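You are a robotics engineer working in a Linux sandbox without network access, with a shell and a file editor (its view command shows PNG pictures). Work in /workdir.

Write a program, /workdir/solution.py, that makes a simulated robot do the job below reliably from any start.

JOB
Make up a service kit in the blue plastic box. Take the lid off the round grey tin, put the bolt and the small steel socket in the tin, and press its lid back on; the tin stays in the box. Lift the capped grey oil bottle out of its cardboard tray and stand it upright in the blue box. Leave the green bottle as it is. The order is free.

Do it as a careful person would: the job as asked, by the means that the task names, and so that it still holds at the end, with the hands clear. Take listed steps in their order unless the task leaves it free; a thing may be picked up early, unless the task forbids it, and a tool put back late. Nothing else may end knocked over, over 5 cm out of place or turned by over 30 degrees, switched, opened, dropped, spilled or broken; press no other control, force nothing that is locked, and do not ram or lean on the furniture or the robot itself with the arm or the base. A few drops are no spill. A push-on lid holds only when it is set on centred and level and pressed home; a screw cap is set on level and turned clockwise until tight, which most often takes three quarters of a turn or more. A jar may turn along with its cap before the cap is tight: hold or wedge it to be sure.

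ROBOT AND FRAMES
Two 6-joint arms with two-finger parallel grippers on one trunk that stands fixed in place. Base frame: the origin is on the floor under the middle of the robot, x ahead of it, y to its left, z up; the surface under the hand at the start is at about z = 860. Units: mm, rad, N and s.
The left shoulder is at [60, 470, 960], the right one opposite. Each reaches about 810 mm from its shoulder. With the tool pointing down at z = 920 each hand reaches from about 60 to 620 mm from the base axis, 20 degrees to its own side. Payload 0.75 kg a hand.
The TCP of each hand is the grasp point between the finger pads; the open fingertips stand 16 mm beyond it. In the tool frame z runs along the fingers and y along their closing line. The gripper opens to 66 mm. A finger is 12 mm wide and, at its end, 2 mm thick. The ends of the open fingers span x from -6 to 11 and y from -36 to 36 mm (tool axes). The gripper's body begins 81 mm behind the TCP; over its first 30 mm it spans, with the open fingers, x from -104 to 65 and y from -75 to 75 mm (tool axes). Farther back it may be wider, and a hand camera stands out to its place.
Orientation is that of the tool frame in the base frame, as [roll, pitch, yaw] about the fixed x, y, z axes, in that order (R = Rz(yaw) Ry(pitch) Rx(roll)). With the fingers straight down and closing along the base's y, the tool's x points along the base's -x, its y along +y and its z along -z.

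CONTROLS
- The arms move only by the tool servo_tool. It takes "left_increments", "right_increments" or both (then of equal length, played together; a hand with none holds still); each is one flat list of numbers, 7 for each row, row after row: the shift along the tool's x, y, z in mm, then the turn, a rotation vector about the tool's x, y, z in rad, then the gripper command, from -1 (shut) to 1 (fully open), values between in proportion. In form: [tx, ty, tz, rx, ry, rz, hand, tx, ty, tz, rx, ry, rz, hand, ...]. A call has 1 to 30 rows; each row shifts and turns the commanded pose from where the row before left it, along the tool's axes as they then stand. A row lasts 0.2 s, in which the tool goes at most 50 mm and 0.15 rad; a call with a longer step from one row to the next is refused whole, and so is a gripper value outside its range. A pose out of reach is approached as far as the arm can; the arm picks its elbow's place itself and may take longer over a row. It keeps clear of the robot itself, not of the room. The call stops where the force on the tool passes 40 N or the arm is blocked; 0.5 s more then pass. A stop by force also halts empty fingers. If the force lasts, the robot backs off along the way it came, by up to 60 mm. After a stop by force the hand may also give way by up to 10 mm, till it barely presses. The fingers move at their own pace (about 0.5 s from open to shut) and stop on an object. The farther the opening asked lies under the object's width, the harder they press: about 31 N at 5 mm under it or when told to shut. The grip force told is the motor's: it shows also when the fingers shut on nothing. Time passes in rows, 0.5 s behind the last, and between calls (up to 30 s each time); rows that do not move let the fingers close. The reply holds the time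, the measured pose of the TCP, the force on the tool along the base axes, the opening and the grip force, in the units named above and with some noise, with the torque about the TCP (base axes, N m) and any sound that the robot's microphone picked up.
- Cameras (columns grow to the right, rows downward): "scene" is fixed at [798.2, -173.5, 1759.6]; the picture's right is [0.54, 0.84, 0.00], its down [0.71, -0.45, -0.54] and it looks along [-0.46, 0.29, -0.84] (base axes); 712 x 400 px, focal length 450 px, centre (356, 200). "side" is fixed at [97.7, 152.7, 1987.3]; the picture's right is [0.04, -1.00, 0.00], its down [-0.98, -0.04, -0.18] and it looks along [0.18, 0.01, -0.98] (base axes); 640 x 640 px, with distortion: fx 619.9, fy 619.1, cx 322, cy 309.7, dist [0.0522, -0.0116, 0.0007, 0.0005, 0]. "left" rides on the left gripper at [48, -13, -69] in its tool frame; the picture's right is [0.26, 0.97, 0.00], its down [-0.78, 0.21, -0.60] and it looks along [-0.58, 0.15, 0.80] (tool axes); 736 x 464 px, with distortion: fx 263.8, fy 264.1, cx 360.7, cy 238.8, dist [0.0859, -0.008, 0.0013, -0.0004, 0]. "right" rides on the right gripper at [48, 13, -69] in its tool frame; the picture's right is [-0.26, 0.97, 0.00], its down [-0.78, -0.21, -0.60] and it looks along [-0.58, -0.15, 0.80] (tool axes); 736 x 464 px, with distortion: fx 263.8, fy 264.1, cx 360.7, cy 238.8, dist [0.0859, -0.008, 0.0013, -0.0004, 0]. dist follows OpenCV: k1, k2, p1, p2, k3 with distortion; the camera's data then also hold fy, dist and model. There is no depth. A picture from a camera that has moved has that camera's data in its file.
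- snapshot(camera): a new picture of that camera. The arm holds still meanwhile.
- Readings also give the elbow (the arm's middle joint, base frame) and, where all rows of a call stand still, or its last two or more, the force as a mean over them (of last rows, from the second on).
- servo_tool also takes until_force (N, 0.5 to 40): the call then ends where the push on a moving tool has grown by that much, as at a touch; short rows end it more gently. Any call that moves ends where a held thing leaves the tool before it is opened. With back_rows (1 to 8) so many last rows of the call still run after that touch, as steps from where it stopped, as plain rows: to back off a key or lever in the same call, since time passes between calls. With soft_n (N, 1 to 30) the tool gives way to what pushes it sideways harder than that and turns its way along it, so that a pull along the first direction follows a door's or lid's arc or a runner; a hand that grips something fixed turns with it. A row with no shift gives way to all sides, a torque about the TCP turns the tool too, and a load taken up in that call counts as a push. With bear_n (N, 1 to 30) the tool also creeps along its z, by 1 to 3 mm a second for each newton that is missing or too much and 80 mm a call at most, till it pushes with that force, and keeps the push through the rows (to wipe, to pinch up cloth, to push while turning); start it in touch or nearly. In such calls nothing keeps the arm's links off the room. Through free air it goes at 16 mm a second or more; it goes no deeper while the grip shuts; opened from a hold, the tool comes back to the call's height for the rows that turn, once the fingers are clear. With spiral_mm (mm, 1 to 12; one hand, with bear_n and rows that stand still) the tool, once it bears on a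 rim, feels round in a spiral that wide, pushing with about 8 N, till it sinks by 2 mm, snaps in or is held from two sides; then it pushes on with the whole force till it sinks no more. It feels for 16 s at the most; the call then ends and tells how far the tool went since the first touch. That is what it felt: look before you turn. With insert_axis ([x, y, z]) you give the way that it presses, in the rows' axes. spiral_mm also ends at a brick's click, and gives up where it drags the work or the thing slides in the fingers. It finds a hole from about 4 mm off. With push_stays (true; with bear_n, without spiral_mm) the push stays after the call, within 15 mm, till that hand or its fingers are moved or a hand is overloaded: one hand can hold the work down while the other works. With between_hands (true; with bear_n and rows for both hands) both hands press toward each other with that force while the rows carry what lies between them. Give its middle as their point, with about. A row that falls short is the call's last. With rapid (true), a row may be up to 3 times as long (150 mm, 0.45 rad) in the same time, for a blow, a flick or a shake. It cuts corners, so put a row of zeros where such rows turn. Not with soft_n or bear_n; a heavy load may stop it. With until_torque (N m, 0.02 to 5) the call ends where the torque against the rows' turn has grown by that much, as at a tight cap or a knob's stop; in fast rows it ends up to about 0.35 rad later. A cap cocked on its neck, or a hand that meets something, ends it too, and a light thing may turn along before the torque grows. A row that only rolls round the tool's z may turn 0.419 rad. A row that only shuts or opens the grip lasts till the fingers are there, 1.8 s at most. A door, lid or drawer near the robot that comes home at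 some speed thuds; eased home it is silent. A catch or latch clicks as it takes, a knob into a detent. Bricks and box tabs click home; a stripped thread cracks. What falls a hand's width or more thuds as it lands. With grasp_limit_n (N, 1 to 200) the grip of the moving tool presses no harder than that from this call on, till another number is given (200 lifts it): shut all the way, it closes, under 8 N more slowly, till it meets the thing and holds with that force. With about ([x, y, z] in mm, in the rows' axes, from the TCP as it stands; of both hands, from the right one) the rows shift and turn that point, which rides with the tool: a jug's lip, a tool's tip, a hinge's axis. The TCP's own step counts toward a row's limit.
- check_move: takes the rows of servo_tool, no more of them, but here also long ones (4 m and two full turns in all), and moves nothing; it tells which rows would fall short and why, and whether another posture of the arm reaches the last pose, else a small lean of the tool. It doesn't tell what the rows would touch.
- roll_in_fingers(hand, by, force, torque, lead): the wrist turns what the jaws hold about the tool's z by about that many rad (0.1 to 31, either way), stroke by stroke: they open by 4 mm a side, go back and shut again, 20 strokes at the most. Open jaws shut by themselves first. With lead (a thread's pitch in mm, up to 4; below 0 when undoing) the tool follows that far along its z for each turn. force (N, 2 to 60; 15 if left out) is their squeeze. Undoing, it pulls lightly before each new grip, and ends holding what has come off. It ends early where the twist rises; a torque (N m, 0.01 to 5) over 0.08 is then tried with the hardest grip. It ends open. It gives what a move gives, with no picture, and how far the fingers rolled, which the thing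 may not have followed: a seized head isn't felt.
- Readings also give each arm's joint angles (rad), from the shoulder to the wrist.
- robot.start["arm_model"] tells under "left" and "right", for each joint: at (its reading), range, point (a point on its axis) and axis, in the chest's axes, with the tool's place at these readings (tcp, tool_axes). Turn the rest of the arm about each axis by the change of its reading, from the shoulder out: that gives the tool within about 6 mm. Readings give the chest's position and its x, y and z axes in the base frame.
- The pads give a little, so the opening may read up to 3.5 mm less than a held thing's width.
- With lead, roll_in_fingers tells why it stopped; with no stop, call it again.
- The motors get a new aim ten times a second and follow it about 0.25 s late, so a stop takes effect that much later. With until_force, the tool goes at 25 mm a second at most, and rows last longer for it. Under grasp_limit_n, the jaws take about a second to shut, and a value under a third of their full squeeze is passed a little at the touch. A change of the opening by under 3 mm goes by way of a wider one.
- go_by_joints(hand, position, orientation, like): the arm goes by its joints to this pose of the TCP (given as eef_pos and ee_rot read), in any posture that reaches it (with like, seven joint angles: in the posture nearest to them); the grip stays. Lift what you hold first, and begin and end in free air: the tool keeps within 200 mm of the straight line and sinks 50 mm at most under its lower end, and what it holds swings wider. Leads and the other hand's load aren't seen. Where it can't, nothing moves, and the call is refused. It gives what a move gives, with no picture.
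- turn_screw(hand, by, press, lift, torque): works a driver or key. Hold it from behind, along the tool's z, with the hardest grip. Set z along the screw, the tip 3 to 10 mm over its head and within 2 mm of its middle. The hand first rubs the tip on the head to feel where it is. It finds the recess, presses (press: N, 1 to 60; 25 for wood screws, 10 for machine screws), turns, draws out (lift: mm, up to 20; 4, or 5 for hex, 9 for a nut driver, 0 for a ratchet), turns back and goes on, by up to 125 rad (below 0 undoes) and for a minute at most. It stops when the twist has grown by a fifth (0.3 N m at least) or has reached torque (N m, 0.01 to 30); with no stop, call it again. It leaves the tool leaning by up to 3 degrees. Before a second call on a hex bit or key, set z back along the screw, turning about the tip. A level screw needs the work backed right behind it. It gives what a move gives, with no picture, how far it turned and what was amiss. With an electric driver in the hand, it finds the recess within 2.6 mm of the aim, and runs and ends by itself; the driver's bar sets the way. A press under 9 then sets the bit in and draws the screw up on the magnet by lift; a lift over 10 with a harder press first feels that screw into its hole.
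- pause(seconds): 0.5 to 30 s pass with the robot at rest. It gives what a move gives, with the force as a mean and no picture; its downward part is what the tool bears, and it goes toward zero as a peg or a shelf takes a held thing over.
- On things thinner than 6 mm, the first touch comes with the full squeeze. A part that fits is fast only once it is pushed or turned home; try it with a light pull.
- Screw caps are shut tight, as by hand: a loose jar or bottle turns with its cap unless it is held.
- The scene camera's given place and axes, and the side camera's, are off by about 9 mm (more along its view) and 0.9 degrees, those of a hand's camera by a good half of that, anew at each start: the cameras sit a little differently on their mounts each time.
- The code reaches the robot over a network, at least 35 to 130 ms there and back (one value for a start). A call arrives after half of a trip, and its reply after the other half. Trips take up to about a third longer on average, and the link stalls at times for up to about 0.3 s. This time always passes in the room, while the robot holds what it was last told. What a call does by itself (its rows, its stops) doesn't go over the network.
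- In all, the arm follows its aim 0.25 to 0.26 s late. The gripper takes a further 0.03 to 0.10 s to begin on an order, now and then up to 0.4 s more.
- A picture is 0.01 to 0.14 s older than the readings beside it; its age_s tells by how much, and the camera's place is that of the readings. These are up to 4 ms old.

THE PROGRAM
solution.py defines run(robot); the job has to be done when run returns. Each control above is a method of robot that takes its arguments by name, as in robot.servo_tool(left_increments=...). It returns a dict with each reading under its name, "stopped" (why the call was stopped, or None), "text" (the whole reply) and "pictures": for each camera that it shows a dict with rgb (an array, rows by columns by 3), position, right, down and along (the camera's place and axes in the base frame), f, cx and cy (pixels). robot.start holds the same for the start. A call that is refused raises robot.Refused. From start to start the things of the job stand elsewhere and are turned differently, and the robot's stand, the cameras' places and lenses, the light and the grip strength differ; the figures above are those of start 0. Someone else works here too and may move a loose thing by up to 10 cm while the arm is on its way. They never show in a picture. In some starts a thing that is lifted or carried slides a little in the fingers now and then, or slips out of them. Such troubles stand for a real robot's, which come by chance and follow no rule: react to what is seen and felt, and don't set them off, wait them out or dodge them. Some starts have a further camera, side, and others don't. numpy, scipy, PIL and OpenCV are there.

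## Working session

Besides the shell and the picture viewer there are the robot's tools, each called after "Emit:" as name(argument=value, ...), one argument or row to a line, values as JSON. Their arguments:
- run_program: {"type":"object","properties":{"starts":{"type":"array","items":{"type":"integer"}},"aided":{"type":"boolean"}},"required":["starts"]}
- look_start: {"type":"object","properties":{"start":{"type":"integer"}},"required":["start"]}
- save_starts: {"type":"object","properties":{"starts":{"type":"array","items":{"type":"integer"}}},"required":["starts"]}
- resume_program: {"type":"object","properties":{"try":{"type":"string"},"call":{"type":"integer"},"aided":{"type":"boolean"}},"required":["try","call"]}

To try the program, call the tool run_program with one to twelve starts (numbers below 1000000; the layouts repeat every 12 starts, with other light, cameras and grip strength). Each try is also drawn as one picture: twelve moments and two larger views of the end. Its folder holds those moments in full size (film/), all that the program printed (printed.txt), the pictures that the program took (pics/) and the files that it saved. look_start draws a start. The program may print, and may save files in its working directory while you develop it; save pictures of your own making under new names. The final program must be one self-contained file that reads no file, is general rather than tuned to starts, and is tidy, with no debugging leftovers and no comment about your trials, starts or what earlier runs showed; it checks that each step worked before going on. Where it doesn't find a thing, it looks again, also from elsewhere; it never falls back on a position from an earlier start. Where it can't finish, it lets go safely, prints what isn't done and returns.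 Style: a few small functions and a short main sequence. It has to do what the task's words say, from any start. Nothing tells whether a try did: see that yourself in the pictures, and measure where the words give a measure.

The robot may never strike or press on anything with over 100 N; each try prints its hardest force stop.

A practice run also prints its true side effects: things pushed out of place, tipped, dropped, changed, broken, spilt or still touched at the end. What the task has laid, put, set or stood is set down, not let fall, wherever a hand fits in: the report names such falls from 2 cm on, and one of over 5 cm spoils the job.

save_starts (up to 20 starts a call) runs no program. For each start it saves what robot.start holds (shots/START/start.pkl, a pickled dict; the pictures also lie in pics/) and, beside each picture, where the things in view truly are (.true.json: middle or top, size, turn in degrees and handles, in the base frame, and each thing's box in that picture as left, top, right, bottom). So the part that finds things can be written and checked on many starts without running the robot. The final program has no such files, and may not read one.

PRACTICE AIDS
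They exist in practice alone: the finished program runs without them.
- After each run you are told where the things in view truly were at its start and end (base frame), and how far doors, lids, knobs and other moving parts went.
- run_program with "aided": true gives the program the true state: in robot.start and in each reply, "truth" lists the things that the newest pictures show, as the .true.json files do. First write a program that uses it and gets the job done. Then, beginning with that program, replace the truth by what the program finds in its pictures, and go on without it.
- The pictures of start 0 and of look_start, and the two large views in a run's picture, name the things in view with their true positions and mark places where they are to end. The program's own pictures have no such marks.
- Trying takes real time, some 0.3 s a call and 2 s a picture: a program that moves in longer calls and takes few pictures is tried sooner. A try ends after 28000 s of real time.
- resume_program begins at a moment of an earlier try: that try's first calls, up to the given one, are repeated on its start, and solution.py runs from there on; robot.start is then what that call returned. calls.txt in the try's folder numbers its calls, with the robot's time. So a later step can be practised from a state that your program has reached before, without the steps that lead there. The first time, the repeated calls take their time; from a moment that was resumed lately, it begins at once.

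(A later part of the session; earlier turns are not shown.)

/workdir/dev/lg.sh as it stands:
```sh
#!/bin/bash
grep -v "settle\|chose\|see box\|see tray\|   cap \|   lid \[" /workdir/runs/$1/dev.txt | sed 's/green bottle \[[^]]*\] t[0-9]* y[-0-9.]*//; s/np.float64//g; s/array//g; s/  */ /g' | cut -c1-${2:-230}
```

```bash
cd /workdir; ls; ls src dev; wc -l solution.py; cmp solution.py dev/final_v4.py && echo same; cat src/40_things.py
```

```text
__pycache__
dev
pics
runs
shots
solution.py
src
start0
tab.py
v
dev:
a1.py
a2.py
base.py
c1.py
c2.py
c3.py
c4.py
c5.py
cam.py
data.py
devlog.py
dry.py
e1.py
e2.py
e3.py
e4.py
e5.py
e6.py
e7.py
e8.py
ecommon.py
err.pkl
err.py
err2.py
err3.py
final.sh
final_v1.py
final_v2.py
final_v3.py
final_v4.py
fing.py
holes.py
inject.py
inside.py
lay.py
lg.sh
mk.sh
mont.py
mounts.pkl
none.py
norelay.py
p1.py
p2.py
p3.py
peek.py
q1.py
q2.py
q3.py
q4.py
r1.py
r10.py
r11.py
r12.py
r13.py
r14.py
r15.py
r16.py
r17.py
r2.py
r3.py
r4.py
r5.py
r6.py
r7.py
r8.py
r9.py
replay.py
resume.py
s1.py
s2.py
s3.py
set.pkl
settle_stats.py
show.py
src_v2
sum.sh
survey_only.py
t1.py

src:
10_head.py
20_view.py
30_arm.py
40_things.py
50_plan.py
60_work.py
1234 solution.py
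same

# ---------------------------------------------------------------- things

def contrast(rgb, more, less):
    """How far one colour channel outshines another, from -1 to 1."""
    more, less = rgb[..., more].astype(np.float32), rgb[..., less].astype(np.float32)
    return (more - less) / (more + less + 20)


def ramp(value, low, high):
    return np.clip((value - low) / (high - low), 0, 1)


def blue(rgb):
    return ramp(contrast(rgb, 2, 0), 0.12, 0.34)


def red(rgb):
    return ramp(contrast(rgb, 0, 1), 0.2, 0.4)


def green(rgb):
    return ramp(np.minimum(contrast(rgb, 1, 0), contrast(rgb, 1, 2)), 0.08, 0.2)


def brown(rgb):
    return ramp(contrast(rgb, 0, 2), 0.1, 0.24) * (1 - red(rgb)) * (1 - green(rgb))


def rings(*sections):
    """A shape as level rings of points, each ring (height, half length, half width, corner radius)."""
    way = np.array([toward(angle) for angle in (np.arange(32) + 0.5) * np.pi / 16])
    return np.array([np.sign(way) * [a - r, b - r, 0] + r * way + z * UP for z, a, b, r in sections])


def lathe(*sections):
    """A round shape from its (height, radius) sections."""
    return rings(*[(z, r, r, r) for z, r in sections])


def laid(shape, height):
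    """A shape laid along x, with its axis at this height."""
    return shape[..., [2, 0, 1]] + height * UP


def facets(shape):
    """The four-sided facets between a shape's rings."""
    ahead = np.roll(shape, 1, 1)
    return np.stack([shape[:-1], ahead[:-1], ahead[1:], shape[1:]], 2).reshape(-1, 4, 3)


def skin(shape):
    """Points a few millimetres apart all over a shape's facets."""
    points = []
    for a, b, c, d in facets(shape):
        shares = [np.linspace(0, 1, 2 + int(length(side) / 6)) for side in (c - d, d - a)]
        u, v = lattice(*shares).reshape(-1, 2).T
        points.append(a + np.outer(u, b - a) + np.outer(v, d - a) + np.outer(u * v, a - b + c - d))
    points = np.vstack(points)
    return points[np.unique(np.round(points / 3), axis=0, return_index=True)[1]]


class Thing:
    """A thing that stands at `place`, turned by `yaw`.

    It is found by its marks: runs of its rings, whose outline is sought `height` above its foot.
    With a `tint` they are patches of that colour; without, they are bare metal.
    """

    def __init__(self, name, shape, marks, height, tint, enough, hold=None, foot=BENCH):
        self.name, self.shape, self.skin, self.enough, self.hold = name, shape, skin(shape), enough, hold
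        self.marks, self.height, self.tint = [shape[run].reshape(-1, 3) for run in marks], height, tint
        self.radius = length(shape[..., :2]).max()
        self.place, self.yaw, self.score = foot * UP, 0.0, 0.0

    def moved(self, place, yaw, score=0.0):
        twin = copy.copy(self)
        twin.place, twin.yaw, twin.score = place, yaw, score
        return twin

    def become(self, found):
        """Take on the place and form of what was found, if that is sure enough; tell whether it is."""
        if found.score >= self.enough:
            vars(self).update(vars(found))
        return found.score >= self.enough

    def covers(self, points, margin=0.0):
        """Whether points lie over the rectangle round the thing."""
        local = (points - self.place) @ turn(self.yaw * UP)
        return (np.abs(local) < self.shape.max((0, 1)) + margin)[..., :2].all(-1)

    def posed(self, points):
        return self.place + points @ turn(self.yaw * UP).T

    def outline(self, eye):
        """Points along the marks' outlines as seen from `eye` (complex, from `place`), their outward
        normals, and for each the side that it belongs to: four to a mark."""
        points, normals, sides = [], [], []
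        for mark in self.marks:
            flat = (cast(self.posed(mark), eye, self.place[2] + self.height) - self.place)[:, :2]
            corners = cv2.convexHull(flat.astype(np.float32))[:, 0] @ [1, 1j]
            corners = np.append(corners, corners[0])
            way = np.r_[0, np.cumsum(np.abs(np.diff(corners)))]
            stops = np.linspace(0, way[-1], int(np.clip(way[-1] / 2.5, 28, 64)), endpoint=False) + 0.3
            here, ahead = np.interp([stops, stops + 0.1], way, corners)
            points.append(here)
            normals.append(-1j * (ahead - here) / np.abs(ahead - here))
            sides.append(4 * len(sides) + np.round((np.angle(normals[-1]) - self.yaw) * 2 / np.pi).astype(int) % 4)
        return np.concatenate(points), np.concatenate(normals), np.concatenate(sides)


def cast(points, eye, z):
    """Where points seem to lie on the level z, as seen from `eye`."""
    rays = points - eye
    return eye + rays * (z - eye[2]) / np.minimum(rays[..., 2:], -20)


def level_cells(middle, reach, step, z):
    counts = (np.broadcast_to(reach, 2) / step).astype(int)
    return lattice(*[m + step * np.arange(-n, n + 1) for m, n in zip(middle, counts)], [z])[:, :, 0]


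def level_picture(view, cells, screens):
    """What a view shows at level cells, and how clearly: not at all where the robot or the screens hide them."""
    pixels = view.project(cells).astype(np.float32)
    corner, step = cells[0, 0], cells[1, 0, 0] - cells[0, 0, 0]
    hidden = np.zeros(cells.shape[:2], np.uint8)
    for thing in screens:
        walls = thing.posed(facets(thing.shape))
        walls = np.maximum(walls[walls[..., 2].max(1) > corner[2] + 3], [-np.inf, -np.inf, corner[2]])
        for shadow in (cast(walls, view.place, corner[2]) - corner) / step:
            cv2.fillConvexPoly(hidden, shadow[:, 1::-1].astype(np.int32), 1)
    hidden = cv2.dilate(hidden, np.ones((1 + 2 * int(4 / step),) * 2, np.uint8))
    return (cv2.remap(view.rgb, pixels, None, cv2.INTER_LINEAR, borderMode=cv2.BORDER_REPLICATE),
            cv2.remap(view.clear, pixels, None, cv2.INTER_NEAREST) * (hidden == 0))


def edge_fields(views, tint, cells, screens):
    """Each view's share of the edges at level cells, as complex numbers that add up to 1 at most.

    They point out of a tint's patch. Without a tint their angle is doubled, so that both ways agree.
    """
    step = cells[1, 0, 0] - cells[0, 0, 0]
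    blur = max(1, 1.2 / step) if tint else max(0.7, 0.6 / step)
    fields, total = [], 0.1
    for view in views:
        rgb, seen = level_picture(view, cells, screens)
        image = tint(rgb) if tint else np.log(rgb.mean(2, np.float32) + 25)
        along_x, along_y = np.gradient(cv2.GaussianBlur(image, (0, 0), blur))
        fall = -(along_x + 1j * along_y) * 2.5 * blur
        weight = (seen * (view.focal[0] / length(cells - view.place)) ** 2).astype(np.float32)
        fields.append(weight * (fall if tint else fall ** 2 / (np.abs(fall) ** 2 + 0.01)))
        total = total + weight
    return [(field / total).astype(np.complex64) for field in fields]


def match(thing, groups, reach, step, turns, screens, count=1):
    """Copies of a thing, shifted and turned to where its outline best meets the edges, each with a `score`.

    `groups` are (eye, views): the outline as seen from each eye is sought in those views.
    """
    outlines = [thing.outline(eye) for eye, _ in groups]
    pad = int(min(max(np.abs(points).max() for points, _, _ in outlines), 300) / step) + 2
    cells = level_cells(thing.place, np.add(reach, pad * step), step, thing.place[2] + thing.height)
    shares = iter(edge_fields([view for _, views in groups for view in views], thing.tint, cells, screens))
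    fields = [sum(next(shares) for _ in views) for _, views in groups]
    weights = np.bincount(np.concatenate([sides for _, _, sides in outlines]))
    rows, columns = np.subtract(cells.shape[:2], 2 * pad)
    scores, angles = np.zeros((2, rows, columns), np.float32)
    for angle in turns:
        met = np.zeros((len(weights), rows, columns), np.float32)
        for field, (points, normals, sides) in zip(fields, outlines):
            ways = (normals * np.exp(1j * angle)).conj() ** (1 if thing.tint else 2) / np.bincount(sides)[sides]
            for point, way, side in zip(points * np.exp(1j * angle) / step, ways, sides):
                i, j = pad + round(point.real), pad + round(point.imag)
                if abs(point) < pad - 1:
                    met[side] += (complex(way) * field[i:i + rows, j:j + columns]).real
        score = np.average(np.sqrt(np.maximum(met, 0)), 0, weights) ** 2
        angles[score > scores] = angle
        scores = np.maximum(scores, score)
    peaks = np.argsort(-scores * (scores == ndimage.maximum_filter(scores, 7)), None)[:count]
    return [thing.moved(cells[pad + i, pad + j] - thing.height * UP, thing.yaw + angles[i, j], scores[i, j])
            for i, j in zip(*np.unravel_index(peaks, scores.shape))]


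def spot(thing, views, middle, reach, screens=(), turning=1.0):
    """A copy of the thing where the views best show it: within reach of `middle`, and that share of all its turns."""
    guess, overhead = thing.moved(at_height(middle, thing.place[2]), thing.yaw), 1e6 * UP
    radius = np.abs(guess.outline(overhead)[0])
    step = max(1.5, radius.min() / 25)
    swing = 1.5 * step / radius.max() * (np.ptp(radius) > 1)
    span = turning * np.pi * len(thing.marks)
    turns = np.arange(0, span, swing) - span / 2 if swing else [0.0]
    groups = [(view.place, [view]) for view in views]
    return max((match(rough, groups, 16, step / 3, np.unique(np.linspace(-swing, swing, 7)), screens)[0]
                for rough in match(guess, [(overhead, views)], reach, step, turns, screens, 4)),
               key=lambda found: found.score)


def refined(thing, views):
    """A copy of a tinted thing, shifted in height too till its mark fits the views."""
    ways = np.array([toward(angle)[:2] for angle in np.arange(40) * np.pi / 20])
    mark = thing.posed(thing.marks[0])

    def outline(view, change):  # a shift, and a growth that takes up what the light does to the outline
        pixels = view.project(mark + change[:3] + change[3] * (mark - mark.mean(0)))
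        return pixels[(pixels @ ways.T).argmax(0)], ways

    looks = [(view, thing.tint(view.rgb)) for view in views]
    change, share = fit_outline(looks, outline, np.zeros(4), [8, 8, 8, 0.1], (14, 7, 4, 2))
    return thing.moved(thing.place + change[:3], thing.yaw, share)


def tint_at(views, tint, points):
    """How much of a tint the views show at each of these points, as a mean over the views."""
    return np.mean([sample(tint(view.rgb), view.project(points), 0) for view in views], 0)


def bare_spots(views, screens):
    """Places on the bench, each with the radius that is bare round it."""
    cells = level_cells((380, 0), (260, 480), 2, BENCH)
    edges = np.abs(sum(edge_fields(views, None, cells, screens)))
    labels, _ = ndimage.label(edges > 0.2, np.ones((3, 3)))
    taken = (labels > 0) & (np.bincount(labels.ravel())[labels] > 90)
    bench = np.zeros(edges.shape, np.uint8)
    holes = (np.vstack([view.nodes for view in views]) - cells[0, 0])[:, 1::-1] / 2
    cv2.fillConvexPoly(bench, cv2.convexHull(holes.astype(np.int32)), 1)
    seen = np.any([level_picture(view, cells, screens)[1] for view in views], 0)
    bare = ndimage.binary_dilation(bench, iterations=13) & seen & ~taken
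    room = 2 * ndimage.distance_transform_edt(np.pad(bare, 1))[1:-1, 1:-1]
    return cells[::3, ::3].reshape(-1, 3), room[::3, ::3].ravel()


def covered_area(tin, view):
    """How much of the smooth floor of the open tin is covered by things, in square mm."""
    cells = level_cells(tin.place, 45, 1, tin.place[2] + 3)
    shade = np.log(sample(cv2.GaussianBlur(view.grey, (0, 0), 0.8), view.project(cells), 0) + 25)
    covered = ndimage.grey_closing(ndimage.morphological_gradient(shade, 3), 7) > 0.25
    for level in (cells, cast(cells, view.place, tin.place[2] + tin.height)):
        covered &= length((level - tin.place)[..., :2]) < 38
    return ndimage.binary_opening(covered, iterations=2).sum()


# Where the fingers take a thing: a point of it, how far the tips go beyond that point,
# the thing's width there, and how the hand may lean and slant.
Hold = collections.namedtuple("Hold", "point depth width leans slants")

BOX = rings((0, 135, 85, 12), (75, 142, 92, 12), (75, 149, 99, 18))
TRAY = rings((0, 229.5, 103, 1), (52, 229.5, 103, 1), (52, 217, 100, 1))
BOTTLE = lathe((0, 60), (147, 60), (170, 46), (192, 17), (204, 19.5), (224, 19.5), (226, 17.5), (226, 1))  # in any turn
TIN = lathe((0, 43), (70, 43))
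LID = lathe((0, 45.5), (16, 45.5), (26, 6), (35, 6), (37, 10.5), (40, 11), (44, 8), (44, 1))
BOLT = laid(lathe((-29, 1), (-29, 9.2), (-22.5, 9.2), (-22.5, 4.8), (29, 4.8)), 7.5)
SOCKET = lathe((0, 9), (28, 9), (28, 1))
ANY_WAY = np.linspace(-0.6, 0.6, 13), np.linspace(-0.2, 0.2, 5)
FLOOR = 4.0  # of the box, over the bench
SEAT = 56.0  # of the lid's edge, over the foot of the tin


def socket_forms():
    """The socket standing, and lying on its side."""
    return [Thing("socket", SOCKET, [slice(0, 2)], 28, None, 0.34, Hold(20 * UP, 6, 18, *ANY_WAY)),
            Thing("socket", laid(SOCKET - 14 * UP, 9), [slice(0, 2)], 9, None, 0.34, Hold(9 * UP, 7, 18, *ANY_WAY))]


def make_things():
    by_cap = Hold(215 * UP, 16, 38, np.linspace(0.8, 1.6, 9), [0])
    by_knob = Hold(39.5 * UP, 9, 21, np.linspace(0, 0.4, 5), [0])
    by_shank = Hold(np.array([-3, 0, 6.5]), 5, 10, *ANY_WAY)
    return [Thing("box", BOX, [slice(0, 3)], 75, blue, 0.08),
            Thing("tray", TRAY, [slice(2, 3)], 52, brown, 0.08),
            Thing("oil bottle", BOTTLE, [slice(4, 7)], 220, red, 0.15, by_cap, BENCH + 3),
            Thing("green bottle", BOTTLE, [slice(4, 7)], 220, red, 0.15, None, BENCH + 3),
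            Thing("tin", TIN, [slice(1, 2)], 70, None, 0.36, None, BENCH + FLOOR),
            Thing("lid", LID, [slice(4, 7)], 40, brown, 0.2, by_knob, BENCH + FLOOR + SEAT),
            Thing("bolt", BOLT, [slice(1, 3), slice(3, 5)], 7.5, None, 0.24, by_shank),
            socket_forms()[0]]
```

```bash
cd /workdir; bash dev/lg.sh 035_start5009 | grep -A10 "PUT lid" | cut -c1-260
```

```text
PUT lid [ 306. -330. 860.] [ 305.7 -330.2 905.7]
 TRUTH hand [ 305.6 -330.5 921. ] lid [ 305.3 -330.3 898. ] t0 y-96.0
 down [ 0.7 0.7 -1. ] [ 0.1 -0.3 -0.5] [ 0.2 0.6 22.5] 19.2
 TRUTH hand [ 306.4 -329.5 904.8] lid [ 306.3 -330.3 882. ] t0 y-96.0
 TRUTH hand [ 305.4 -331.1 949.7] lid [ 306.3 -329.3 882. ] t0 y-96.0
 confirm tin [1.1 0. 0. ] 0.0 0.68 err [0.6 0. ]
 covered 0
 confirm tin [0. 0. 0.] 0.0 0.68 err [0.6 0. ]
 covered 0
 cost 0.7162828625131874
PICK bolt right [140.1 12.8 -5.7]
--
PUT lid [ 443.8 -177.3 920. ] [ 443.1 -177.8 965.8]
 TRUTH hand [ 443.5 -177.8 986.9] lid [ 444.3 -179.3 963. ] t1 y-88.0
 heard snap None 453.6
 down [ 1.1 1.9 -3. ] [ 0.9 -1.3 0.1] [ 3. 2.1 18.8] 18.6
 TRUTH hand [ 444.3 -175.9 962.8] tin [ 444.3 -177.3 899. ] t0 y-87.0 lid [ 444.3 -177.3 942. ] t1 y-88.0 bolt [ 434.3 -170.3 874. ] t120 y-129.0 socket [ 467.3 -182.3 883. ] t42 y58.0
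 heard pop None 457.2
 TRUTH hand [ 443.5 -176.4 1007.2] tin [ 441.3 -173.3 899. ] t0 y-90.0 lid [ 441.3 -173.3 943. ] t0 y-91.0 bolt [ 432.3 -167.3 874. ] t120 y-131.0 socket [ 463.3 -174.3 876. ] t90 y96.0
 seated [-2.3 4.1 1. ] 0.8375 snappop
 TRUTH hand [ 445.9 -202.8 1032.6]
TROUBLE the lid is not home
 TRUTH hand None
--
PUT lid [ 306. -330. 860.] [ 306.6 -329.7 906.3]
 TRUTH hand [ 305.7 -329.7 921.5] lid [ 305.3 -330.3 898. ] t0 y-99.0
 down [-0.2 0.5 -1.3] [ 0.3 -0.3 0. ] [ 0.5 0.6 27. ] 19.4
 TRUTH hand [ 306.3 -329.2 905. ] lid [ 305.3 -330.3 882. ] t0 y-99.0
 TRUTH hand [ 305.1 -330.5 948.1]
 confirm tin [-1.7 4. 0. ] 0.0 0.69 err [0.9 0. ]
 covered 1681
 cost 0.014285445494046017
PICK lid right [29.6 0. 0. ]
 confirm lid [-0.5 0. 0. ] 0.0 0.81 err [0.2 0.3]
 confirm lid [0.5 0. 0. ] 0.0 0.88 err [0.7 0.3]
--
PUT lid [ 442.1 -173.3 920. ] [ 442.4 -173.1 965.3]
 TRUTH hand [ 442.5 -173.5 982.7] lid [ 442.3 -175.3 959. ] t0 y-91.0
 heard snap None 686.5
 down [ 1. 1.5 -2.4] [ 1.3 -1.3 0.2] [ 8.5 7.1 21. ] 18.5
 TRUTH hand [ 443.3 -171.6 962.9] tin [ 442.3 -173.3 899. ] t0 y-90.0 lid [ 442.3 -173.3 942. ] t1 y-92.0
 TRUTH hand [ 442.2 -174.6 1007.7] tin [ 443.3 -173.3 899. ] t0 y-90.0 lid [ 443.3 -173.3 942. ] t0 y-92.0
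 seated [ 1. -0.2 0. ] 0.7625 snap
 TRUTH hand [ 442.4 -197.8 1033.3]
 found lid [ 443. -173.6 919.8] 0.7277777777777777 err [-0.3 -0.3]
 cost 1.2923934372906192
PICK oil bottle left [-34.3 63. 0. ]
```

```bash
cd /workdir; cat src/60_work.py
```

```text
# ---------------------------------------------------------------- looking

# Poses for looking the bench over with the left hand, as x, y, z, heading and lean; the last is its rest.
ROUND = [(300, 110, 1120, -1.3, 0), (230, 200, 1120, -0.6, -0.1), (280, 330, 1130, 0.1, 0), (220, 420, 1135, -0.9, 0.1)]
WORK_AREA = (400, 0), (200, 450)  # its middle and its reach


def go_to(site, arm, stop):
    x, y, z, heading, lean = stop * np.array([1, *[np.sign(arm.shoulder[1]), 1] * 2])
    if length(arm.pose[0] - [x, y, z]) > 20:
        travel(site, arm, np.array([x, y, z]), attitude(heading, lean))


def rest(site, arm):
    go_to(site, arm, ROUND[-1])


def survey(site):
    """Take pictures of the whole bench with every camera, from other places after each trouble."""
    views, aside = [], np.r_[25 * toward(2.4 * site.troubles), 0.2 * np.sin(site.troubles), 0] * (site.troubles > 0)
    for arm in site.arms:
        for stop in ROUND:
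            go_to(site, arm, stop + aside)
            arm.grip(OPEN)
            views.append(arm.look())
        if arm.mount_fit < 0.6 or not arm.errors.any():
            raise Trouble(f"the {arm.side} camera does not show both its fingers and the holes in the bench")
    for camera in sorted({"scene", "side"} & set(site.robot.start["pictures"])):
        views.append(fixed_view(site.robot.snapshot(camera=camera)["pictures"][camera], site.grid))
    for view in views:  # where one camera is dazzled, the others decide
        view.clear[cv2.erode(view.rgb.min(2), np.ones((3, 3))) >= 250] *= 0.03
    return views


def see(site, thing, views, middle, reach, forms=None):
    """Note where the views show a thing, in one of its forms, within reach of `middle`; tell whether they do."""
    found = max((spot(form, views, middle, reach, site.known(thing)) for form in forms or [thing]), key=score_of)
    log('   see', thing.name, len(views), found.place, np.degrees(found.yaw).round(), round(found.score, 2), 'h', found.height, miss_of(site, found))  # DEV
    return thing.become(found)


def need(site, thing, views, middle, reach):
    if not see(site, thing, views, middle, reach):
        raise Trouble(f"the {thing.name} is not to be seen")


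def score_of(thing):
    return thing.score


def ground(site, place):
    """The place on the bench, or on the floor of the box or tray, that lies under this one."""
    return at_height(place, BENCH + FLOOR * (site.box.covers(place) or site.tray.covers(place)))


def find_bottles(site):
    """Find the red caps, and tell the bottles apart by the colour under them."""
    caps = []
    site.oil.score = site.green.score = 0
    for _ in range(2):
        caps.append(spot(site.oil, site.views, (420, 180), (200, 450), caps))
    for cap in caps:
        greenish = tint_at(site.views, green, cap.posed(lathe((150, 20), (165, 20)))).mean()
        bottle = site.green if greenish > 0.1 else site.oil
        log('   cap', cap.place, cap.score, greenish, refined(cap, site.views).place, refined(cap, site.views).score)  # DEV
        if not bottle.score:
            bottle.become(bottle.moved(ground(site, cap.place), 0, cap.score))


def find_lid(site):
    """Find the lid by its knob, at any height, and the tin under it or else by its rim."""
    lid, tin = site.lid, site.tin
    guesses = [spot(lid.moved(z * UP, 0), site.views, *WORK_AREA) for z in BENCH + np.arange(0, 81, 20)]
    found = max((refined(guess, site.views) for guess in guesses), key=score_of)
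    log('   lid', [(g.place, round(g.score, 2)) for g in guesses], found.place, found.score)  # DEV
    log('   found lid', found.place, found.score, miss_of(site, found))  # DEV
    lid.score = 0
    if not (lid.become(found) and site.box.covers(lid.place) and lid.place[2] > tin.place[2] + SEAT - 10):
        need(site, tin, site.views, site.box.place, 110)
    elif not tin.score or length((lid.place - tin.place)[:2]) > 30:  # a lid that fell back may lie off centre
        tin.place, tin.score = at_height(lid.place, tin.place[2]), lid.score


def find_part(site, part):
    part.score = 0
    forms = socket_forms() if part is site.socket else [part.moved(BENCH * UP, 0)]
    if see(site, part, site.views, *WORK_AREA, forms):
        part.place = ground(site, part.place)


def find_things(site):
    site.views = survey(site)
    need(site, site.box, site.views, *WORK_AREA)
    need(site, site.tray, site.views, (430, 200), (130, 400))
    find_bottles(site)
    find_lid(site)
    for part in site.loose:
        find_part(site, part)


def look_at(site, arm, target, back, wish=None):
    travel(site, arm, *viewpoint(site, arm, target, back, wish))
    arm.grip(OPEN)
    return arm.look()


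def confirm(site, thing, view):
    """Note just where a close view shows a thing, which must be about where it was."""
    if view.place[2] > thing.place[2] + thing.height + 50:
        found = spot(thing, [view], thing.place, 15, site.known(thing), 0.06)
    else:
        found = refined(thing, [view])
    log('   confirm', thing.name, found.place - thing.place, np.degrees(found.yaw - thing.yaw).round(), round(found.score, 2), miss_of(site, found))  # DEV
    if found.score < 0.45 * thing.enough or length(found.place - thing.place) > 12:
        raise Trouble(f"the {thing.name} is not where it should be")
    thing.place, thing.yaw = found.place, found.yaw


# ---------------------------------------------------------------- handling

def close_in(site, arm, thing, axes):
    """Bring the open fingers up to a thing, looking twice on the way that it is still there."""
    log('PICK', thing.name, arm.side, np.degrees([bearing(axes @ [-1, 0, 1]), np.arccos(-axes[2, 2]), axes[2, 1]]))  # DEV
    confirm(site, thing, look_at(site, arm, thing.posed(thing.hold.point), 110, axes if axes[2, 2] < -0.75 else None))
    arm.opening = min(thing.hold.width + 26, OPEN)
    ready = grasp_place(thing, axes) - 40 * axes[:, 2]
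    travel(site, arm, ready, axes)
    arm.settle(ready, axes, 3)
    confirm(site, thing, arm.look())


def pick(site, thing, grasp):
    """Grip a thing and lift it clear. Gives the arm that holds it."""
    cost, arm, axes = grasp
    log('   cost', cost)  # DEV
    if np.isinf(cost):
        raise Trouble(f"there is no way to take the {thing.name}")
    rest(site, site.arms[arm is site.arms[0]])
    close_in(site, arm, thing, axes)
    place = grasp_place(thing, axes)
    for back, pace in ((6, 12), (0, 4)):
        arm.move(place - back * axes[:, 2], axes, pace)
        arm.settle(place - back * axes[:, 2], axes, 1.5)
    load = as_load(thing, *arm.pose)
    arm.grip(0)
    log('   gripped', arm.width, arm.pose[0] - place)  # DEV
    if not -6 < arm.width - thing.hold.width < 4:
        raise Trouble(f"the fingers missed the {thing.name}")
    arm.load = load
    arm.move(place + LIFT * UP, axes, 6)
    log('   lifted', arm.width, arm.pose[0] - place); tr(site, arm)  # DEV
    return arm


def release(arm, back=45):
    """Open the fingers a little, and draw them back."""
    arm.load = None
    arm.grip(min(arm.width + 12, OPEN))
    place, axes = arm.pose
    arm.move(place - back * axes[:, 2], axes, 10)


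def put(site, arm, foot, over=15, push=5):
    """Stand the load at `foot`, coming from so many mm over it and pushing so many on."""
    thing = arm.load.thing
    place, axes = cheapest(standing_poses(site, arm, arm.load, foot), f"way to set the {thing.name} down")
    log('PUT', thing.name, foot, place)  # DEV
    travel(site, arm, place + (over + 12) * UP, axes)
    arm.look()
    arm.move(place + over * UP, axes, 6)
    arm.settle(at_height(place, arm.pose[0][2]), axes)
    tr(site, arm)  # DEV
    arm.move(place - push * UP, axes, 4, free=False)
    log('   down', arm.pose[0] - place, np.degrees(rotvec(arm.pose[1] @ axes.T)), arm.force, arm.width); tr(site, arm)  # DEV
    if abs(arm.pose[0][2] - place[2]) > 8:
        raise Trouble(f"the {thing.name} did not come to rest at the right height")
    arm.move(arm.pose[0] - 2 * UP, arm.pose[1], free=False)
    thing.place, thing.yaw = foot, thing.yaw + rotvec(axes @ arm.load.axes.T)[2]
    release(arm)
    tr(site, arm)  # DEV


def let_go(site, arm):
    """Free a hand: put its load back, or failing that lower it till it rests."""
    with contextlib.suppress(Trouble, site.robot.Refused):
        if arm.load:
            put(site, arm, arm.load.thing.place)
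    heights = [np.inf, np.inf]
    while arm.load and arm.pose[0][2] < heights[-2] - 3:
        heights.append(arm.pose[0][2])
        with contextlib.suppress(Trouble):
            arm.move(arm.pose[0] - 22 * UP, arm.pose[1], 5, free=False)
    if arm.opening == 0:
        release(arm)


def bare_places(site, room, arms):
    """(cost, place) pairs, best first, of places on the bench with so much room, for these arms.

    Shadows look like clutter, so not all of that room has to look bare.
    """
    places, bare = bare_spots(site.views, site.known())
    gaps = cKDTree(np.vstack([thing.posed(thing.skin)[:, :2] for thing in site.known()])).query(places[:, :2])[0]
    reach = np.max([length(places - arm.shoulder) for arm in arms], 0)
    costs = np.maximum(reach, 400) - 4 * np.minimum(bare, gaps).clip(0, room + 35)
    fit = (gaps >= room) & (bare >= 0.6 * room) & (300 < reach) & (reach < 700)
    fit &= ~site.box.covers(places) & ~site.tray.covers(places)
    return [(costs[i], places[i]) for i in np.argsort(costs) if fit[i]]


def take(site, thing, arms, goal=None):
    """Lift a thing with one of these arms, which can stand it at `goal`; the other may have to pass it on."""
    if not thing.score:
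        raise Trouble(f"the {thing.name} is not to be seen")
    grasp = best_grasp(site, thing, arms, goal)
    for _, between in bare_places(site, thing.radius, site.arms)[:1] if grasp.cost > 2.5 else []:
        first = best_grasp(site, thing, site.arms, between)
        second = best_grasp(site, thing.moved(between, thing.yaw), arms, goal)
        log('   relay?', between, grasp.cost, first.cost, second.cost)  # DEV
        if max(first.cost, second.cost) + 1 < grasp.cost:
            put(site, pick(site, thing, first), between)
            grasp = best_grasp(site, thing, arms, goal)
    return pick(site, thing, grasp)


# ---------------------------------------------------------------- the job

def tin_arm(site):
    return min(site.arms, key=lambda arm: length(arm.shoulder - site.tin.place))


def look_into_tin(site):
    """Note where the open tin is, and tell how much of its floor is covered."""
    view = look_at(site, tin_arm(site), site.tin.place + 70 * UP, 70)
    confirm(site, site.tin, view)
    log('   covered', covered_area(site.tin, view))  # DEV
    return covered_area(site.tin, view)


def open_tin(site):
    """Lay the lid on the bench, unless it lies there already."""
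    if site.lid.place[2] > BENCH + 8 or site.box.covers(site.lid.place):
        aside = cheapest(bare_places(site, 55, [tin_arm(site)]), "bare place for the lid")
        put(site, take(site, site.lid, [tin_arm(site)], aside), aside)
    site.covered = look_into_tin(site)


def lower_into_tin(site, arm):
    """Lower the load to just over the floor of the tin, let go of it and come right out."""
    strain, outward = judge(site, arm, arm.width), bearing(site.tin.place - arm.shoulder)
    axes = cheapest([(worst(strain, arm, axes, site.tin.place + 50 * UP - 75 * axes[:, 2]) + 3 * lean, axes)
                     for lean in np.arange(0, 0.5, 0.05) for axes in [attitude(outward, lean)]], "way into the tin")
    over = 50 * UP - 75 * axes[:, 2]
    travel(site, arm, site.tin.place + over, axes)
    confirm(site, site.tin, arm.look())
    arm.settle(site.tin.place + over, axes, 1.5)
    depth = min(84, 107 - lowest(arm, axes))
    arm.move(site.tin.place + over + depth * axes[:, 2], axes, 8, free=False)
    log('   in tin', np.degrees(np.arccos(-axes[2, 2])), arm.pose[0] - site.tin.place - over - depth * axes[:, 2], arm.width); tr(site, arm)  # DEV
    release(arm, depth)


def fill_tin(site, part):
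    """Put a part in the open tin, unless it is in it already."""
    covered = look_into_tin(site)
    if covered < site.covered + 200:
        lower_into_tin(site, take(site, part, [tin_arm(site)]))
        part.score = 0
        covered = look_into_tin(site)
    tr(site, tin_arm(site))  # DEV
    if covered < site.covered + 200:
        raise Trouble(f"the {part.name} is not to be seen in the tin")
    site.covered, part.score = covered, 0
    site.loose.remove(part)


def close_tin(site):
    """Press the lid on, and make sure by ear and eye that it is home."""
    open_tin(site)
    seat = site.tin.place + SEAT * UP
    arm = take(site, site.lid, [tin_arm(site)], seat)
    arm.sounds = ""
    put(site, arm, seat, 22, 18)
    outward = bearing(seat - arm.shoulder)
    views = [look_at(site, arm, seat + 40 * UP, 70, attitude(outward + swing, 0.2)) for swing in (-1, 1)]
    found = refined(site.lid, views)
    log('   seated', found.place - seat, found.score, arm.sounds); tr(site, arm)  # DEV
    if arm.sounds.rfind("snap") <= arm.sounds.rfind("pop") or found.score < 0.5 or abs(found.place[2] - seat[2]) > 3:
        raise Trouble("the lid is not home")
    site.lid.place, site.tin.place = found.place, at_height(found.place, site.tin.place[2])


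def room_in_box(site):
    """The place on the floor of the box that lies farthest from its walls and from the tin."""
    cells = level_cells((0, 0), (130, 80), 2, FLOOR).reshape(-1, 3)
    from_walls = np.min([132, 82] - np.abs(cells[:, :2]), 1)
    from_tin = length((site.box.posed(cells) - site.tin.place)[:, :2]) - 46
    return site.box.posed(cells[(np.minimum(from_walls, from_tin) - 0.2 * np.abs(cells[:, 1])).argmax()])


def move_bottle(site):
    goal = room_in_box(site)
    arm = take(site, site.oil, site.arms, goal)
    put(site, arm, goal, 20, 11)
    confirm(site, site.oil, look_at(site, arm, goal + 216 * UP, 110))
    tr(site, arm)  # DEV


def persist(site, step, *things):
    """Do a step; after trouble let go, look at everything afresh and try again. Tell whether it got done."""
    for _ in range(6):
        try:
            if not site.views:
                for arm in site.arms:
                    let_go(site, arm)
                find_things(site)
            step(site, *things)
            return True
        except (Trouble, site.robot.Refused) as trouble:
            print(f"Trouble: {trouble}.")
            log('TROUBLE', trouble); tr(site, None)  # DEV
            site.views, site.troubles = [], site.troubles + 1
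    return False


def run(robot):
    robot = Recorder(robot)  # DEV
    site = Site(robot)
    for arm in site.arms:
        arm.register(robot.start["pictures"][arm.side])
    opened = persist(site, open_tin)
    done = {"the bolt in the tin": opened and persist(site, fill_tin, site.bolt),
            "the socket in the tin": opened and persist(site, fill_tin, site.socket),
            "the lid pressed back on": opened and persist(site, close_tin)}
    site.views = []
    done["the oil bottle standing in the box"] = persist(site, move_bottle)
    for arm in site.arms:
        with contextlib.suppress(Trouble, robot.Refused):
            let_go(site, arm)
            rest(site, arm)
    missing = [step for step in done if not done[step]]
    print(f"Not done: {', '.join(missing)}." if missing else "The kit is made up.")
    tr(site, None)  # DEV
```

```bash
cd /workdir; cat src/30_arm.py; cat src/10_head.py
```

```text
# ---------------------------------------------------------------- arms

JOINTS = [0, 1, 3, 4, 5, 6]
MARGIN = np.array([0.1, 0.1, 0.35, 0.1, 0.08, 0.3])  # kept from the joints' stops
OPEN = 66.0
FINGERTIP = 16.0
FINGER_EDGE = np.array([[10.4, 11.0, -8], [5.7, 0.4, 16], [-4.5, 0.2, 16], [-12.2, 2.0, -8]])
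PAD_MIDDLE = np.array([2.3, 0.0, 0.0])
PLAY = np.array([0.002, 0.015, 0.006, 0.0025, 0.004, 0.0025])  # how far friction holds each joint back
SAG = np.array([0.025, 0.055, 0.035, 0.08, 0.04, 0.08])  # the most that each is taken to give way beyond that
# An arm's errors: joint zeros, shift and tilt of its foot, shift of the pads, turn of the camera,
# and last a shift and a turn that hold for one picture only.
ARM_ERRORS = np.repeat([0.05, 12, 0.003, 1.2, 0.005, 0.6, 0.002], [6, 3, 3, 3, 3, 3, 3])
ARM_DRIFT = np.r_[0.025 * ARM_ERRORS[:12], np.zeros(6), ARM_ERRORS[18:]]


def finger_outline(view, mount):
    """The edges of the open fingers, for a camera shifted and turned on its mount (tool frame)."""
    shares = np.linspace(0.12, 0.88, 12)[:, None, None]
    sides = [(FINGER_EDGE + [0, OPEN / 2, 0]) * [1, side, 1] for side in (1, -1)]
    starts, ends = np.vstack([sides[0][:-1], sides[1][1:]]), np.vstack([sides[0][1:], sides[1][:-1]])
    here, ahead = (view.project(view.place + (starts + s * (ends - starts) - view.place - mount[:3])
                                @ turn(mount[3:])).reshape(-1, 2) for s in (shares, shares + 0.01))
    return here, unit(ahead - here) @ [[0, 1], [-1, 0]]


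def eased(span):
    """Shares of a way, row by row, that begin and end gently; `span` is its length in rows at full pace."""
    shares = np.linspace(0, 1, 2 + int(1.5 * span))[1:]
    return shares ** 2 * (3 - 2 * shares)


def glide(start, goal, pace):
    """Poses, row by row, along the straight line between two; no row goes over `pace` mm."""
    shift, twist = goal[0] - start[0], rotvec(goal[1] @ start[1].T)
    return [(start[0] + share * shift, turn(share * twist) @ start[1])
            for share in eased(max(length(shift), 320 * length(twist)) / pace)]


def arc(start, goal, pace):
    """Joint readings, row by row, evenly from one set to another; no row goes over `pace` mm."""
    span = np.abs(goal - start) @ [700, 700, 500, 320, 320, 320] / pace
    return list(start + np.outer(eased(span), goal - start))


class Arm:
    """One arm with its gripper and camera, moved by the true pose of the middle of its pads."""

    def __init__(self, site, side):
        robot, self.site, self.side = site.robot, site, side
        self.model = {key: np.array(value, float) for key, value in robot.start["arm_model"][side].items()}
        self.chest = np.array(robot.start["chest position"], float)
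        self.shoulder = self.chest + self.model["point"][1]
        self.upright, self.stops = self.chain(np.zeros(6)), self.model["range"][JOINTS].T
        self.errors, self.doubt = np.zeros(len(ARM_ERRORS)), np.diag(ARM_ERRORS ** 2)
        self.opening, self.load, self.sounds = OPEN, None, ""
        self.note(robot.start)
        self.aim, self.play, self.sag = self.read, np.zeros(6), np.zeros(6)
        view = View(robot.start["pictures"][side])
        self.stated_mount = (view.place - self.read[0]) @ self.read[1], self.read[1].T @ view.axes
        self.mount, self.mount_fit = self.stated_mount, 0.0

    def note(self, reply):
        def get(name):
            return np.array(reply[f"{self.side}_{name}"], float)

        self.read = get("eef_pos"), Rotation.from_euler("xyz", get("ee_rot")).as_matrix()
        self.force, self.width = get("wrist_force"), float(get("width"))
        self.joints = get("joint angles")[JOINTS]
        self.sounds += str(reply.get("heard") or "")

    # ---- kinematics

    def chain(self, joints):
        """The tool's place and axes at these joint angles, and each joint's place and axis."""
        axes, shift, pivots, hinges = np.eye(3), self.chest, [], []
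        for index, angle in zip(JOINTS, joints):
            point, hinge = self.model["point"][index], unit(self.model["axis"][index])
            pivots.append(shift + axes @ point)
            hinges.append(axes @ hinge)
            axes = axes @ turn(hinge * (angle - self.model["at"][index]))
            shift = pivots[-1] - axes @ point
        return (shift + axes @ self.model["tcp"], axes @ self.model["tool_axes"].T,
                np.array(pivots), np.array(hinges))

    def corrected(self, read, joints, errors):
        """The true pose that belongs to a pose as read."""
        place, axes = self.chain(joints)[:2]
        true_place, true_axes = self.chain(joints + errors[:6])[:2]
        tilt = turn(errors[9:12] + errors[21:24])
        axes = tilt @ true_axes @ axes.T @ read[1]
        place = read[0] + true_place - place + errors[6:9] + errors[18:21]
        place = place + np.cross(errors[9:12], place - self.shoulder)
        return place + axes @ (PAD_MIDDLE + errors[12:15]), axes

    @property
    def pose(self):
        return self.corrected(self.read, self.joints, self.errors)

    def plain_joints(self, place, axes):
        """The joint angles of a faultless arm for this pose, with the elbow up."""
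        tool, _, pivots, hinges = self.upright
        upper, fore = length(pivots[[2, 4]] - pivots[[1, 2]])
        crook = np.arcsin((pivots[2] - pivots[1])[0] / upper)
        wrist = place - length(tool - pivots[4]) * axes[:, 2] - pivots[1]
        bend = np.arccos(np.clip((wrist @ wrist - upper ** 2 - fore ** 2) / (2 * upper * fore), -1, 1))
        pitch = np.arctan2(length(wrist[:2]), wrist[2]) - np.arctan2(fore * np.sin(bend), upper + fore * np.cos(bend))
        hand = turn([0, -pitch - bend, 0]) @ turn(-bearing(wrist) * UP) @ axes
        roll = wrapped(bearing(hand[:, 2]), np.pi) * min(1, 10 * length(hand[:2, 2]))
        hand = turn(-roll * UP) @ hand
        nod, spin = np.arctan2(*hand[::2, 2]), np.arctan2(*hand[1, :2])
        return [bearing(wrist), pitch - crook, bend + crook, roll, nod, spin] * np.sign(hinges.sum(1))

    def solve(self, place, axes):
        """The joint readings that put the pads in this pose, as far as the joints' stops allow."""
        joints = self.plain_joints(place, axes) - self.errors[:6]
        now, now_axes = self.corrected(self.chain(joints)[:2], joints, self.errors)
        joints = self.plain_joints(2 * place - now, axes @ now_axes.T @ axes) - self.errors[:6]
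        return joints.clip(*self.stops)

    def near_stop(self, joints):
        return (np.abs(joints - self.stops) < MARGIN).any()

    # ---- calibration

    def calibrate_mount(self, picture):
        """Find where the camera sits from how it sees the open fingers; the clearest sight of them counts."""
        view = View(picture)
        view.place, view.axes = self.stated_mount
        dark = cv2.GaussianBlur(130 - np.minimum(view.rgb.max(2), 130).astype(np.float32), (0, 0), 0.8)

        def darkness_step(shift):
            pixels, normals = finger_outline(view, np.r_[shift, 0, 0, 0])
            return np.minimum(sample(dark, pixels - 3 * normals, 0) - sample(dark, pixels + 3 * normals, 0), 50).sum()

        span = np.arange(-22.0, 23, 2)
        shift = max(lattice(span, span[4:-4], np.arange(-24, 25, 3)).reshape(-1, 3), key=darkness_step)
        mount, share = fit_outline([(view, dark)], finger_outline, np.r_[shift, 0, 0, 0],
                                   [10] * 3 + [0.005] * 3, (8, 4, 2))
        log('   mount', self.side, round(share, 2), mount[:3])  # DEV
        if share > self.mount_fit:
            self.doubt += np.diag(ARM_ERRORS * length(view.place + mount[:3] - self.mount[0]) / 30) ** 2
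            self.mount, self.mount_fit = (view.place + mount[:3], turn(mount[3:]) @ view.axes), share

    def register(self, picture):
        """Learn the arm's errors from the holes in a picture, and give it its true camera pose."""
        if self.mount_fit < 0.9 and self.width > OPEN - 2:
            self.calibrate_mount(picture)
        view = View(picture)
        axes = view.axes @ self.stated_mount[1].T
        read = view.place - axes @ self.stated_mount[0], axes

        def posed(errors):
            place, axes = self.corrected(read, self.joints, errors)
            axes = axes @ turn(errors[15:18])
            view.place, view.axes = place + axes @ self.mount[0], axes @ self.mount[1]
            return view

        self.errors[18:] = self.doubt[18:] = self.doubt[:, 18:] = 0
        self.doubt += np.diag(ARM_DRIFT * np.repeat([1, 8 if self.load else 1], [18, 6])) ** 2
        self.errors, self.doubt, self.site.grid = align(posed, self.errors, self.doubt, self.site.grid, 0.175)
        return posed(self.errors)

    def look(self):
        return self.register(self.site.robot.snapshot(camera=self.side)["pictures"][self.side])

    # ---- motion

    def line(self, start, goal, pace):
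        """Joint readings, row by row, along the straight line between two poses."""
        return [self.solve(*pose) for pose in glide(start, goal, pace)]

    def send(self, aims):
        """Command these poses row by row, with the fingers at `opening`."""
        aims = glide(self.aim, aims[0], 42) + aims[1:]
        for first in range(0, len(aims), 30):
            batch = aims[first:first + 30]
            rows = [[*(place - before[0]) @ before[1], *rotvec(before[1].T @ axes), 2 * self.opening / OPEN - 1]
                    for before, (place, axes) in zip([self.aim, *batch], batch)]
            reply = self.site.robot.servo_tool(**{f"{self.side}_increments": np.ravel(rows).tolist()})
            self.aim = batch[-1]
            self.note(reply)
            if reply.get("heard") or reply["stopped"]: log('   heard', reply.get("heard"), reply["stopped"], reply["time_s"])  # DEV
            if reply["stopped"]:
                self.aim, self.play = self.read, np.zeros(6)
            if self.load and self.width < self.load.thing.hold.width / 2:
                thing, self.load = self.load.thing, None
                raise Trouble(f"the {thing.name} slipped out of the fingers")
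            if reply["stopped"]:
                raise Stopped(f"the {self.side} arm {reply['stopped']}")

    def drive(self, way, free=True):
        """Steer through these joint readings, one to a row.

        The order leads each joint by its sag and by the play that its friction has to take up.
        In `free` air, what the joints still lack at the end is put down to sag.
        """
        orders, play = [], self.play
        for before, joints in zip([self.joints, *way], way):
            play = np.clip(play + 20 * (joints - before), -PLAY, PLAY)
            orders.append(joints + self.sag + play)
        self.send([self.chain(order)[:2] for order in orders + orders[-1:]])
        lag = orders[-1] - self.joints
        self.play = np.clip(lag - self.sag, -PLAY, PLAY)
        self.sag = np.clip(lag - self.play, -SAG, SAG) if free else self.sag

    def move(self, place, axes, pace=20, free=True):
        self.drive(self.line(self.pose, (place, axes), pace), free)

    def settle(self, place, axes, within=1.0):
        """Work off friction and sag till the hand is `within` so many mm of a pose, or something holds it back."""
        trail = []
        for _ in range(12):
            now, now_axes = self.pose
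            miss = np.r_[place - now, 70 * rotvec(axes @ now_axes.T)]
            log('      settle', miss[:3], np.degrees(miss[3:] / 70), 1000 * self.sag)  # DEV
            trail.append(now)
            held_back = len(trail) > 2 and length(trail[-3:] - now).max() < 0.2 * length(miss[:3])
            if held_back or length(miss[:3]) > 18 or length(miss.reshape(2, 3)).max() < within:
                break
            _, _, pivots, hinges = self.chain(self.joints)
            jacobian = np.c_[np.cross(hinges, now - pivots), 70 * hinges].T
            step = np.linalg.solve(jacobian.T @ jacobian + np.diag((3000 * PLAY) ** 2), jacobian.T @ miss)
            step[length(jacobian.T) * np.abs(step) < 0.3 * within] = 0
            self.drive(arc(self.joints, self.joints + step, 15))
        if length(place - self.pose[0]) > 5:
            raise Trouble(f"the {self.side} hand did not get to where it was sent")

    def grip(self, opening):
        if opening != self.opening:
            self.opening = opening
            self.send([self.aim] * 4)
"""Make up the service kit: bolt and socket into the tin, lid back on, oil bottle into the box.

Each arm calibrates itself on the bench's grid of holes, so that pictures and moves share one
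frame. Things are found by fitting their known shapes to the pictures. Units: mm, rad, N.
"""
import collections
import contextlib
import copy
import itertools

import cv2
import numpy as np
from scipy import ndimage
from scipy.spatial import cKDTree
from scipy.spatial.transform import Rotation

BENCH = 860.0
HOLE_PITCH = 101.6
UP = np.array([0.0, 0.0, 1.0])


class Trouble(Exception):
    """A step could not be done."""


class Stopped(Trouble):
    """The robot cut a move short."""


# ---------------------------------------------------------------- geometry

def turn(vector):
    return cv2.Rodrigues(np.asarray(vector, float))[0]


def rotvec(matrix):
    return Rotation.from_matrix(matrix).as_rotvec()


def length(vector):
    return np.linalg.norm(vector, axis=-1)


def unit(vector):
    return vector / length(vector)[..., None]


def toward(angle):
    return np.array([np.cos(angle), np.sin(angle), 0.0])


def bearing(vector):
    return np.arctan2(vector[1], vector[0])


def wrapped(angle, period=2 * np.pi):
    return (angle + period / 2) % period - period / 2


def lattice(*axes):
    return np.stack(np.meshgrid(*axes, indexing="ij"), -1)


def at_height(place, z):
    return np.array([place[0], place[1], z], float)


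def attitude(heading, lean=0.0, slant=0.0):
    """Tool axes: fingers down, camera facing `heading`, fingertips leaning that way and slanting sideways."""
    return turn(heading * UP) @ turn([slant, 0, 0]) @ turn([0, -lean, 0]) @ np.diag([-1.0, 1.0, -1.0])


def slopes(function, x, steps):
    """A function's value and its Jacobian by finite differences."""
    value = function(x)
    return value, np.stack([(function(x + d) - value) / d.sum() for d in np.diag(steps)], -1)
```

```bash
cd /workdir; ls runs | tail -5; d=runs/035_start5009; ls $d; grep -n -E " 4(4[5-9]|5[0-9]|6[0-2])\.[0-9]" $d/calls.txt | cut -c1-260 | head -30; grep -n "heard pop" runs/*/printed.txt | head
```

```text
034_start5010
034_start5011
034_start5012
035_start5009
035_start5011
calls.txt
dev.txt
film
film.png
pics
printed.txt
rec.pkl
solution.py
179:179 445.8 s servo_tool
180:180 447.2 s servo_tool
181:181 447.3 s snapshot
182:182 448.6 s servo_tool
183:183 449.6 s servo_tool
184:184 449.7 s snapshot
185:185 453.6 s servo_tool
186:186 453.7 s snapshot
187:187 454.7 s servo_tool
188:188 457.2 s servo_tool
189:189 459.4 s servo_tool
190:190 459.6 s snapshot
```

```bash
cd /workdir; grep -l "heard pop" runs/*/dev.txt 2>/dev/null; grep -h "seated" runs/0[23]*/dev.txt | tail -40; grep -c "lid is not home" runs/03[0-4]*/printed.txt | grep -v ":0"
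```

```text
runs/011_start0/dev.txt
runs/013_start0/dev.txt
runs/014_start1/dev.txt
runs/014_start2/dev.txt
runs/014_start3/dev.txt
runs/014_start4/dev.txt
runs/014_start5/dev.txt
runs/014_start7/dev.txt
runs/015_start1/dev.txt
runs/015_start10/dev.txt
runs/015_start19/dev.txt
runs/015_start23/dev.txt
runs/015_start5/dev.txt
runs/015_start7/dev.txt
runs/016_start1/dev.txt
runs/016_start19/dev.txt
runs/016_start7/dev.txt
runs/017_start24/dev.txt
runs/017_start29/dev.txt
runs/017_start30/dev.txt
runs/017_start32/dev.txt
runs/017_start33/dev.txt
runs/017_start35/dev.txt
runs/018_start101/dev.txt
runs/018_start102/dev.txt
runs/018_start103/dev.txt
runs/018_start104/dev.txt
runs/018_start106/dev.txt
runs/018_start107/dev.txt
runs/018_start109/dev.txt
runs/018_start110/dev.txt
runs/018_start111/dev.txt
runs/018_start112/dev.txt
runs/018_start36/dev.txt
runs/018_start48/dev.txt
runs/019_start114/dev.txt
runs/019_start115/dev.txt
runs/019_start116/dev.txt
runs/019_start118/dev.txt
runs/027_start1202/dev.txt
runs/027_start3001/dev.txt
runs/027_start3010/dev.txt
runs/031_start4003/dev.txt
runs/032_start4003/dev.txt
runs/035_start5009/dev.txt
runs/035_start5011/dev.txt
   seated [-0.5 -9.8  9.9] 0.35 
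   seated [ 2.9 -8.4 10.2] 0.2625 
   seated [ 1.1  2.5 -0.5] 0.8875 snap
   seated [-0.2  1.3  0.4] 0.9125 snap
   seated [ 3.1 -2.4 -0.1] 0.8625 snap
   seated [ 5.  -0.1  0.2] 0.9375 snap
   seated [-2.3  4.1  1. ] 0.8375 snappop
   seated [ 1.  -0.2  0. ] 0.7625 snap
   seated [ 2.7  2.8 -0.8] 0.85 snap
runs/034_start5011/printed.txt:1
```

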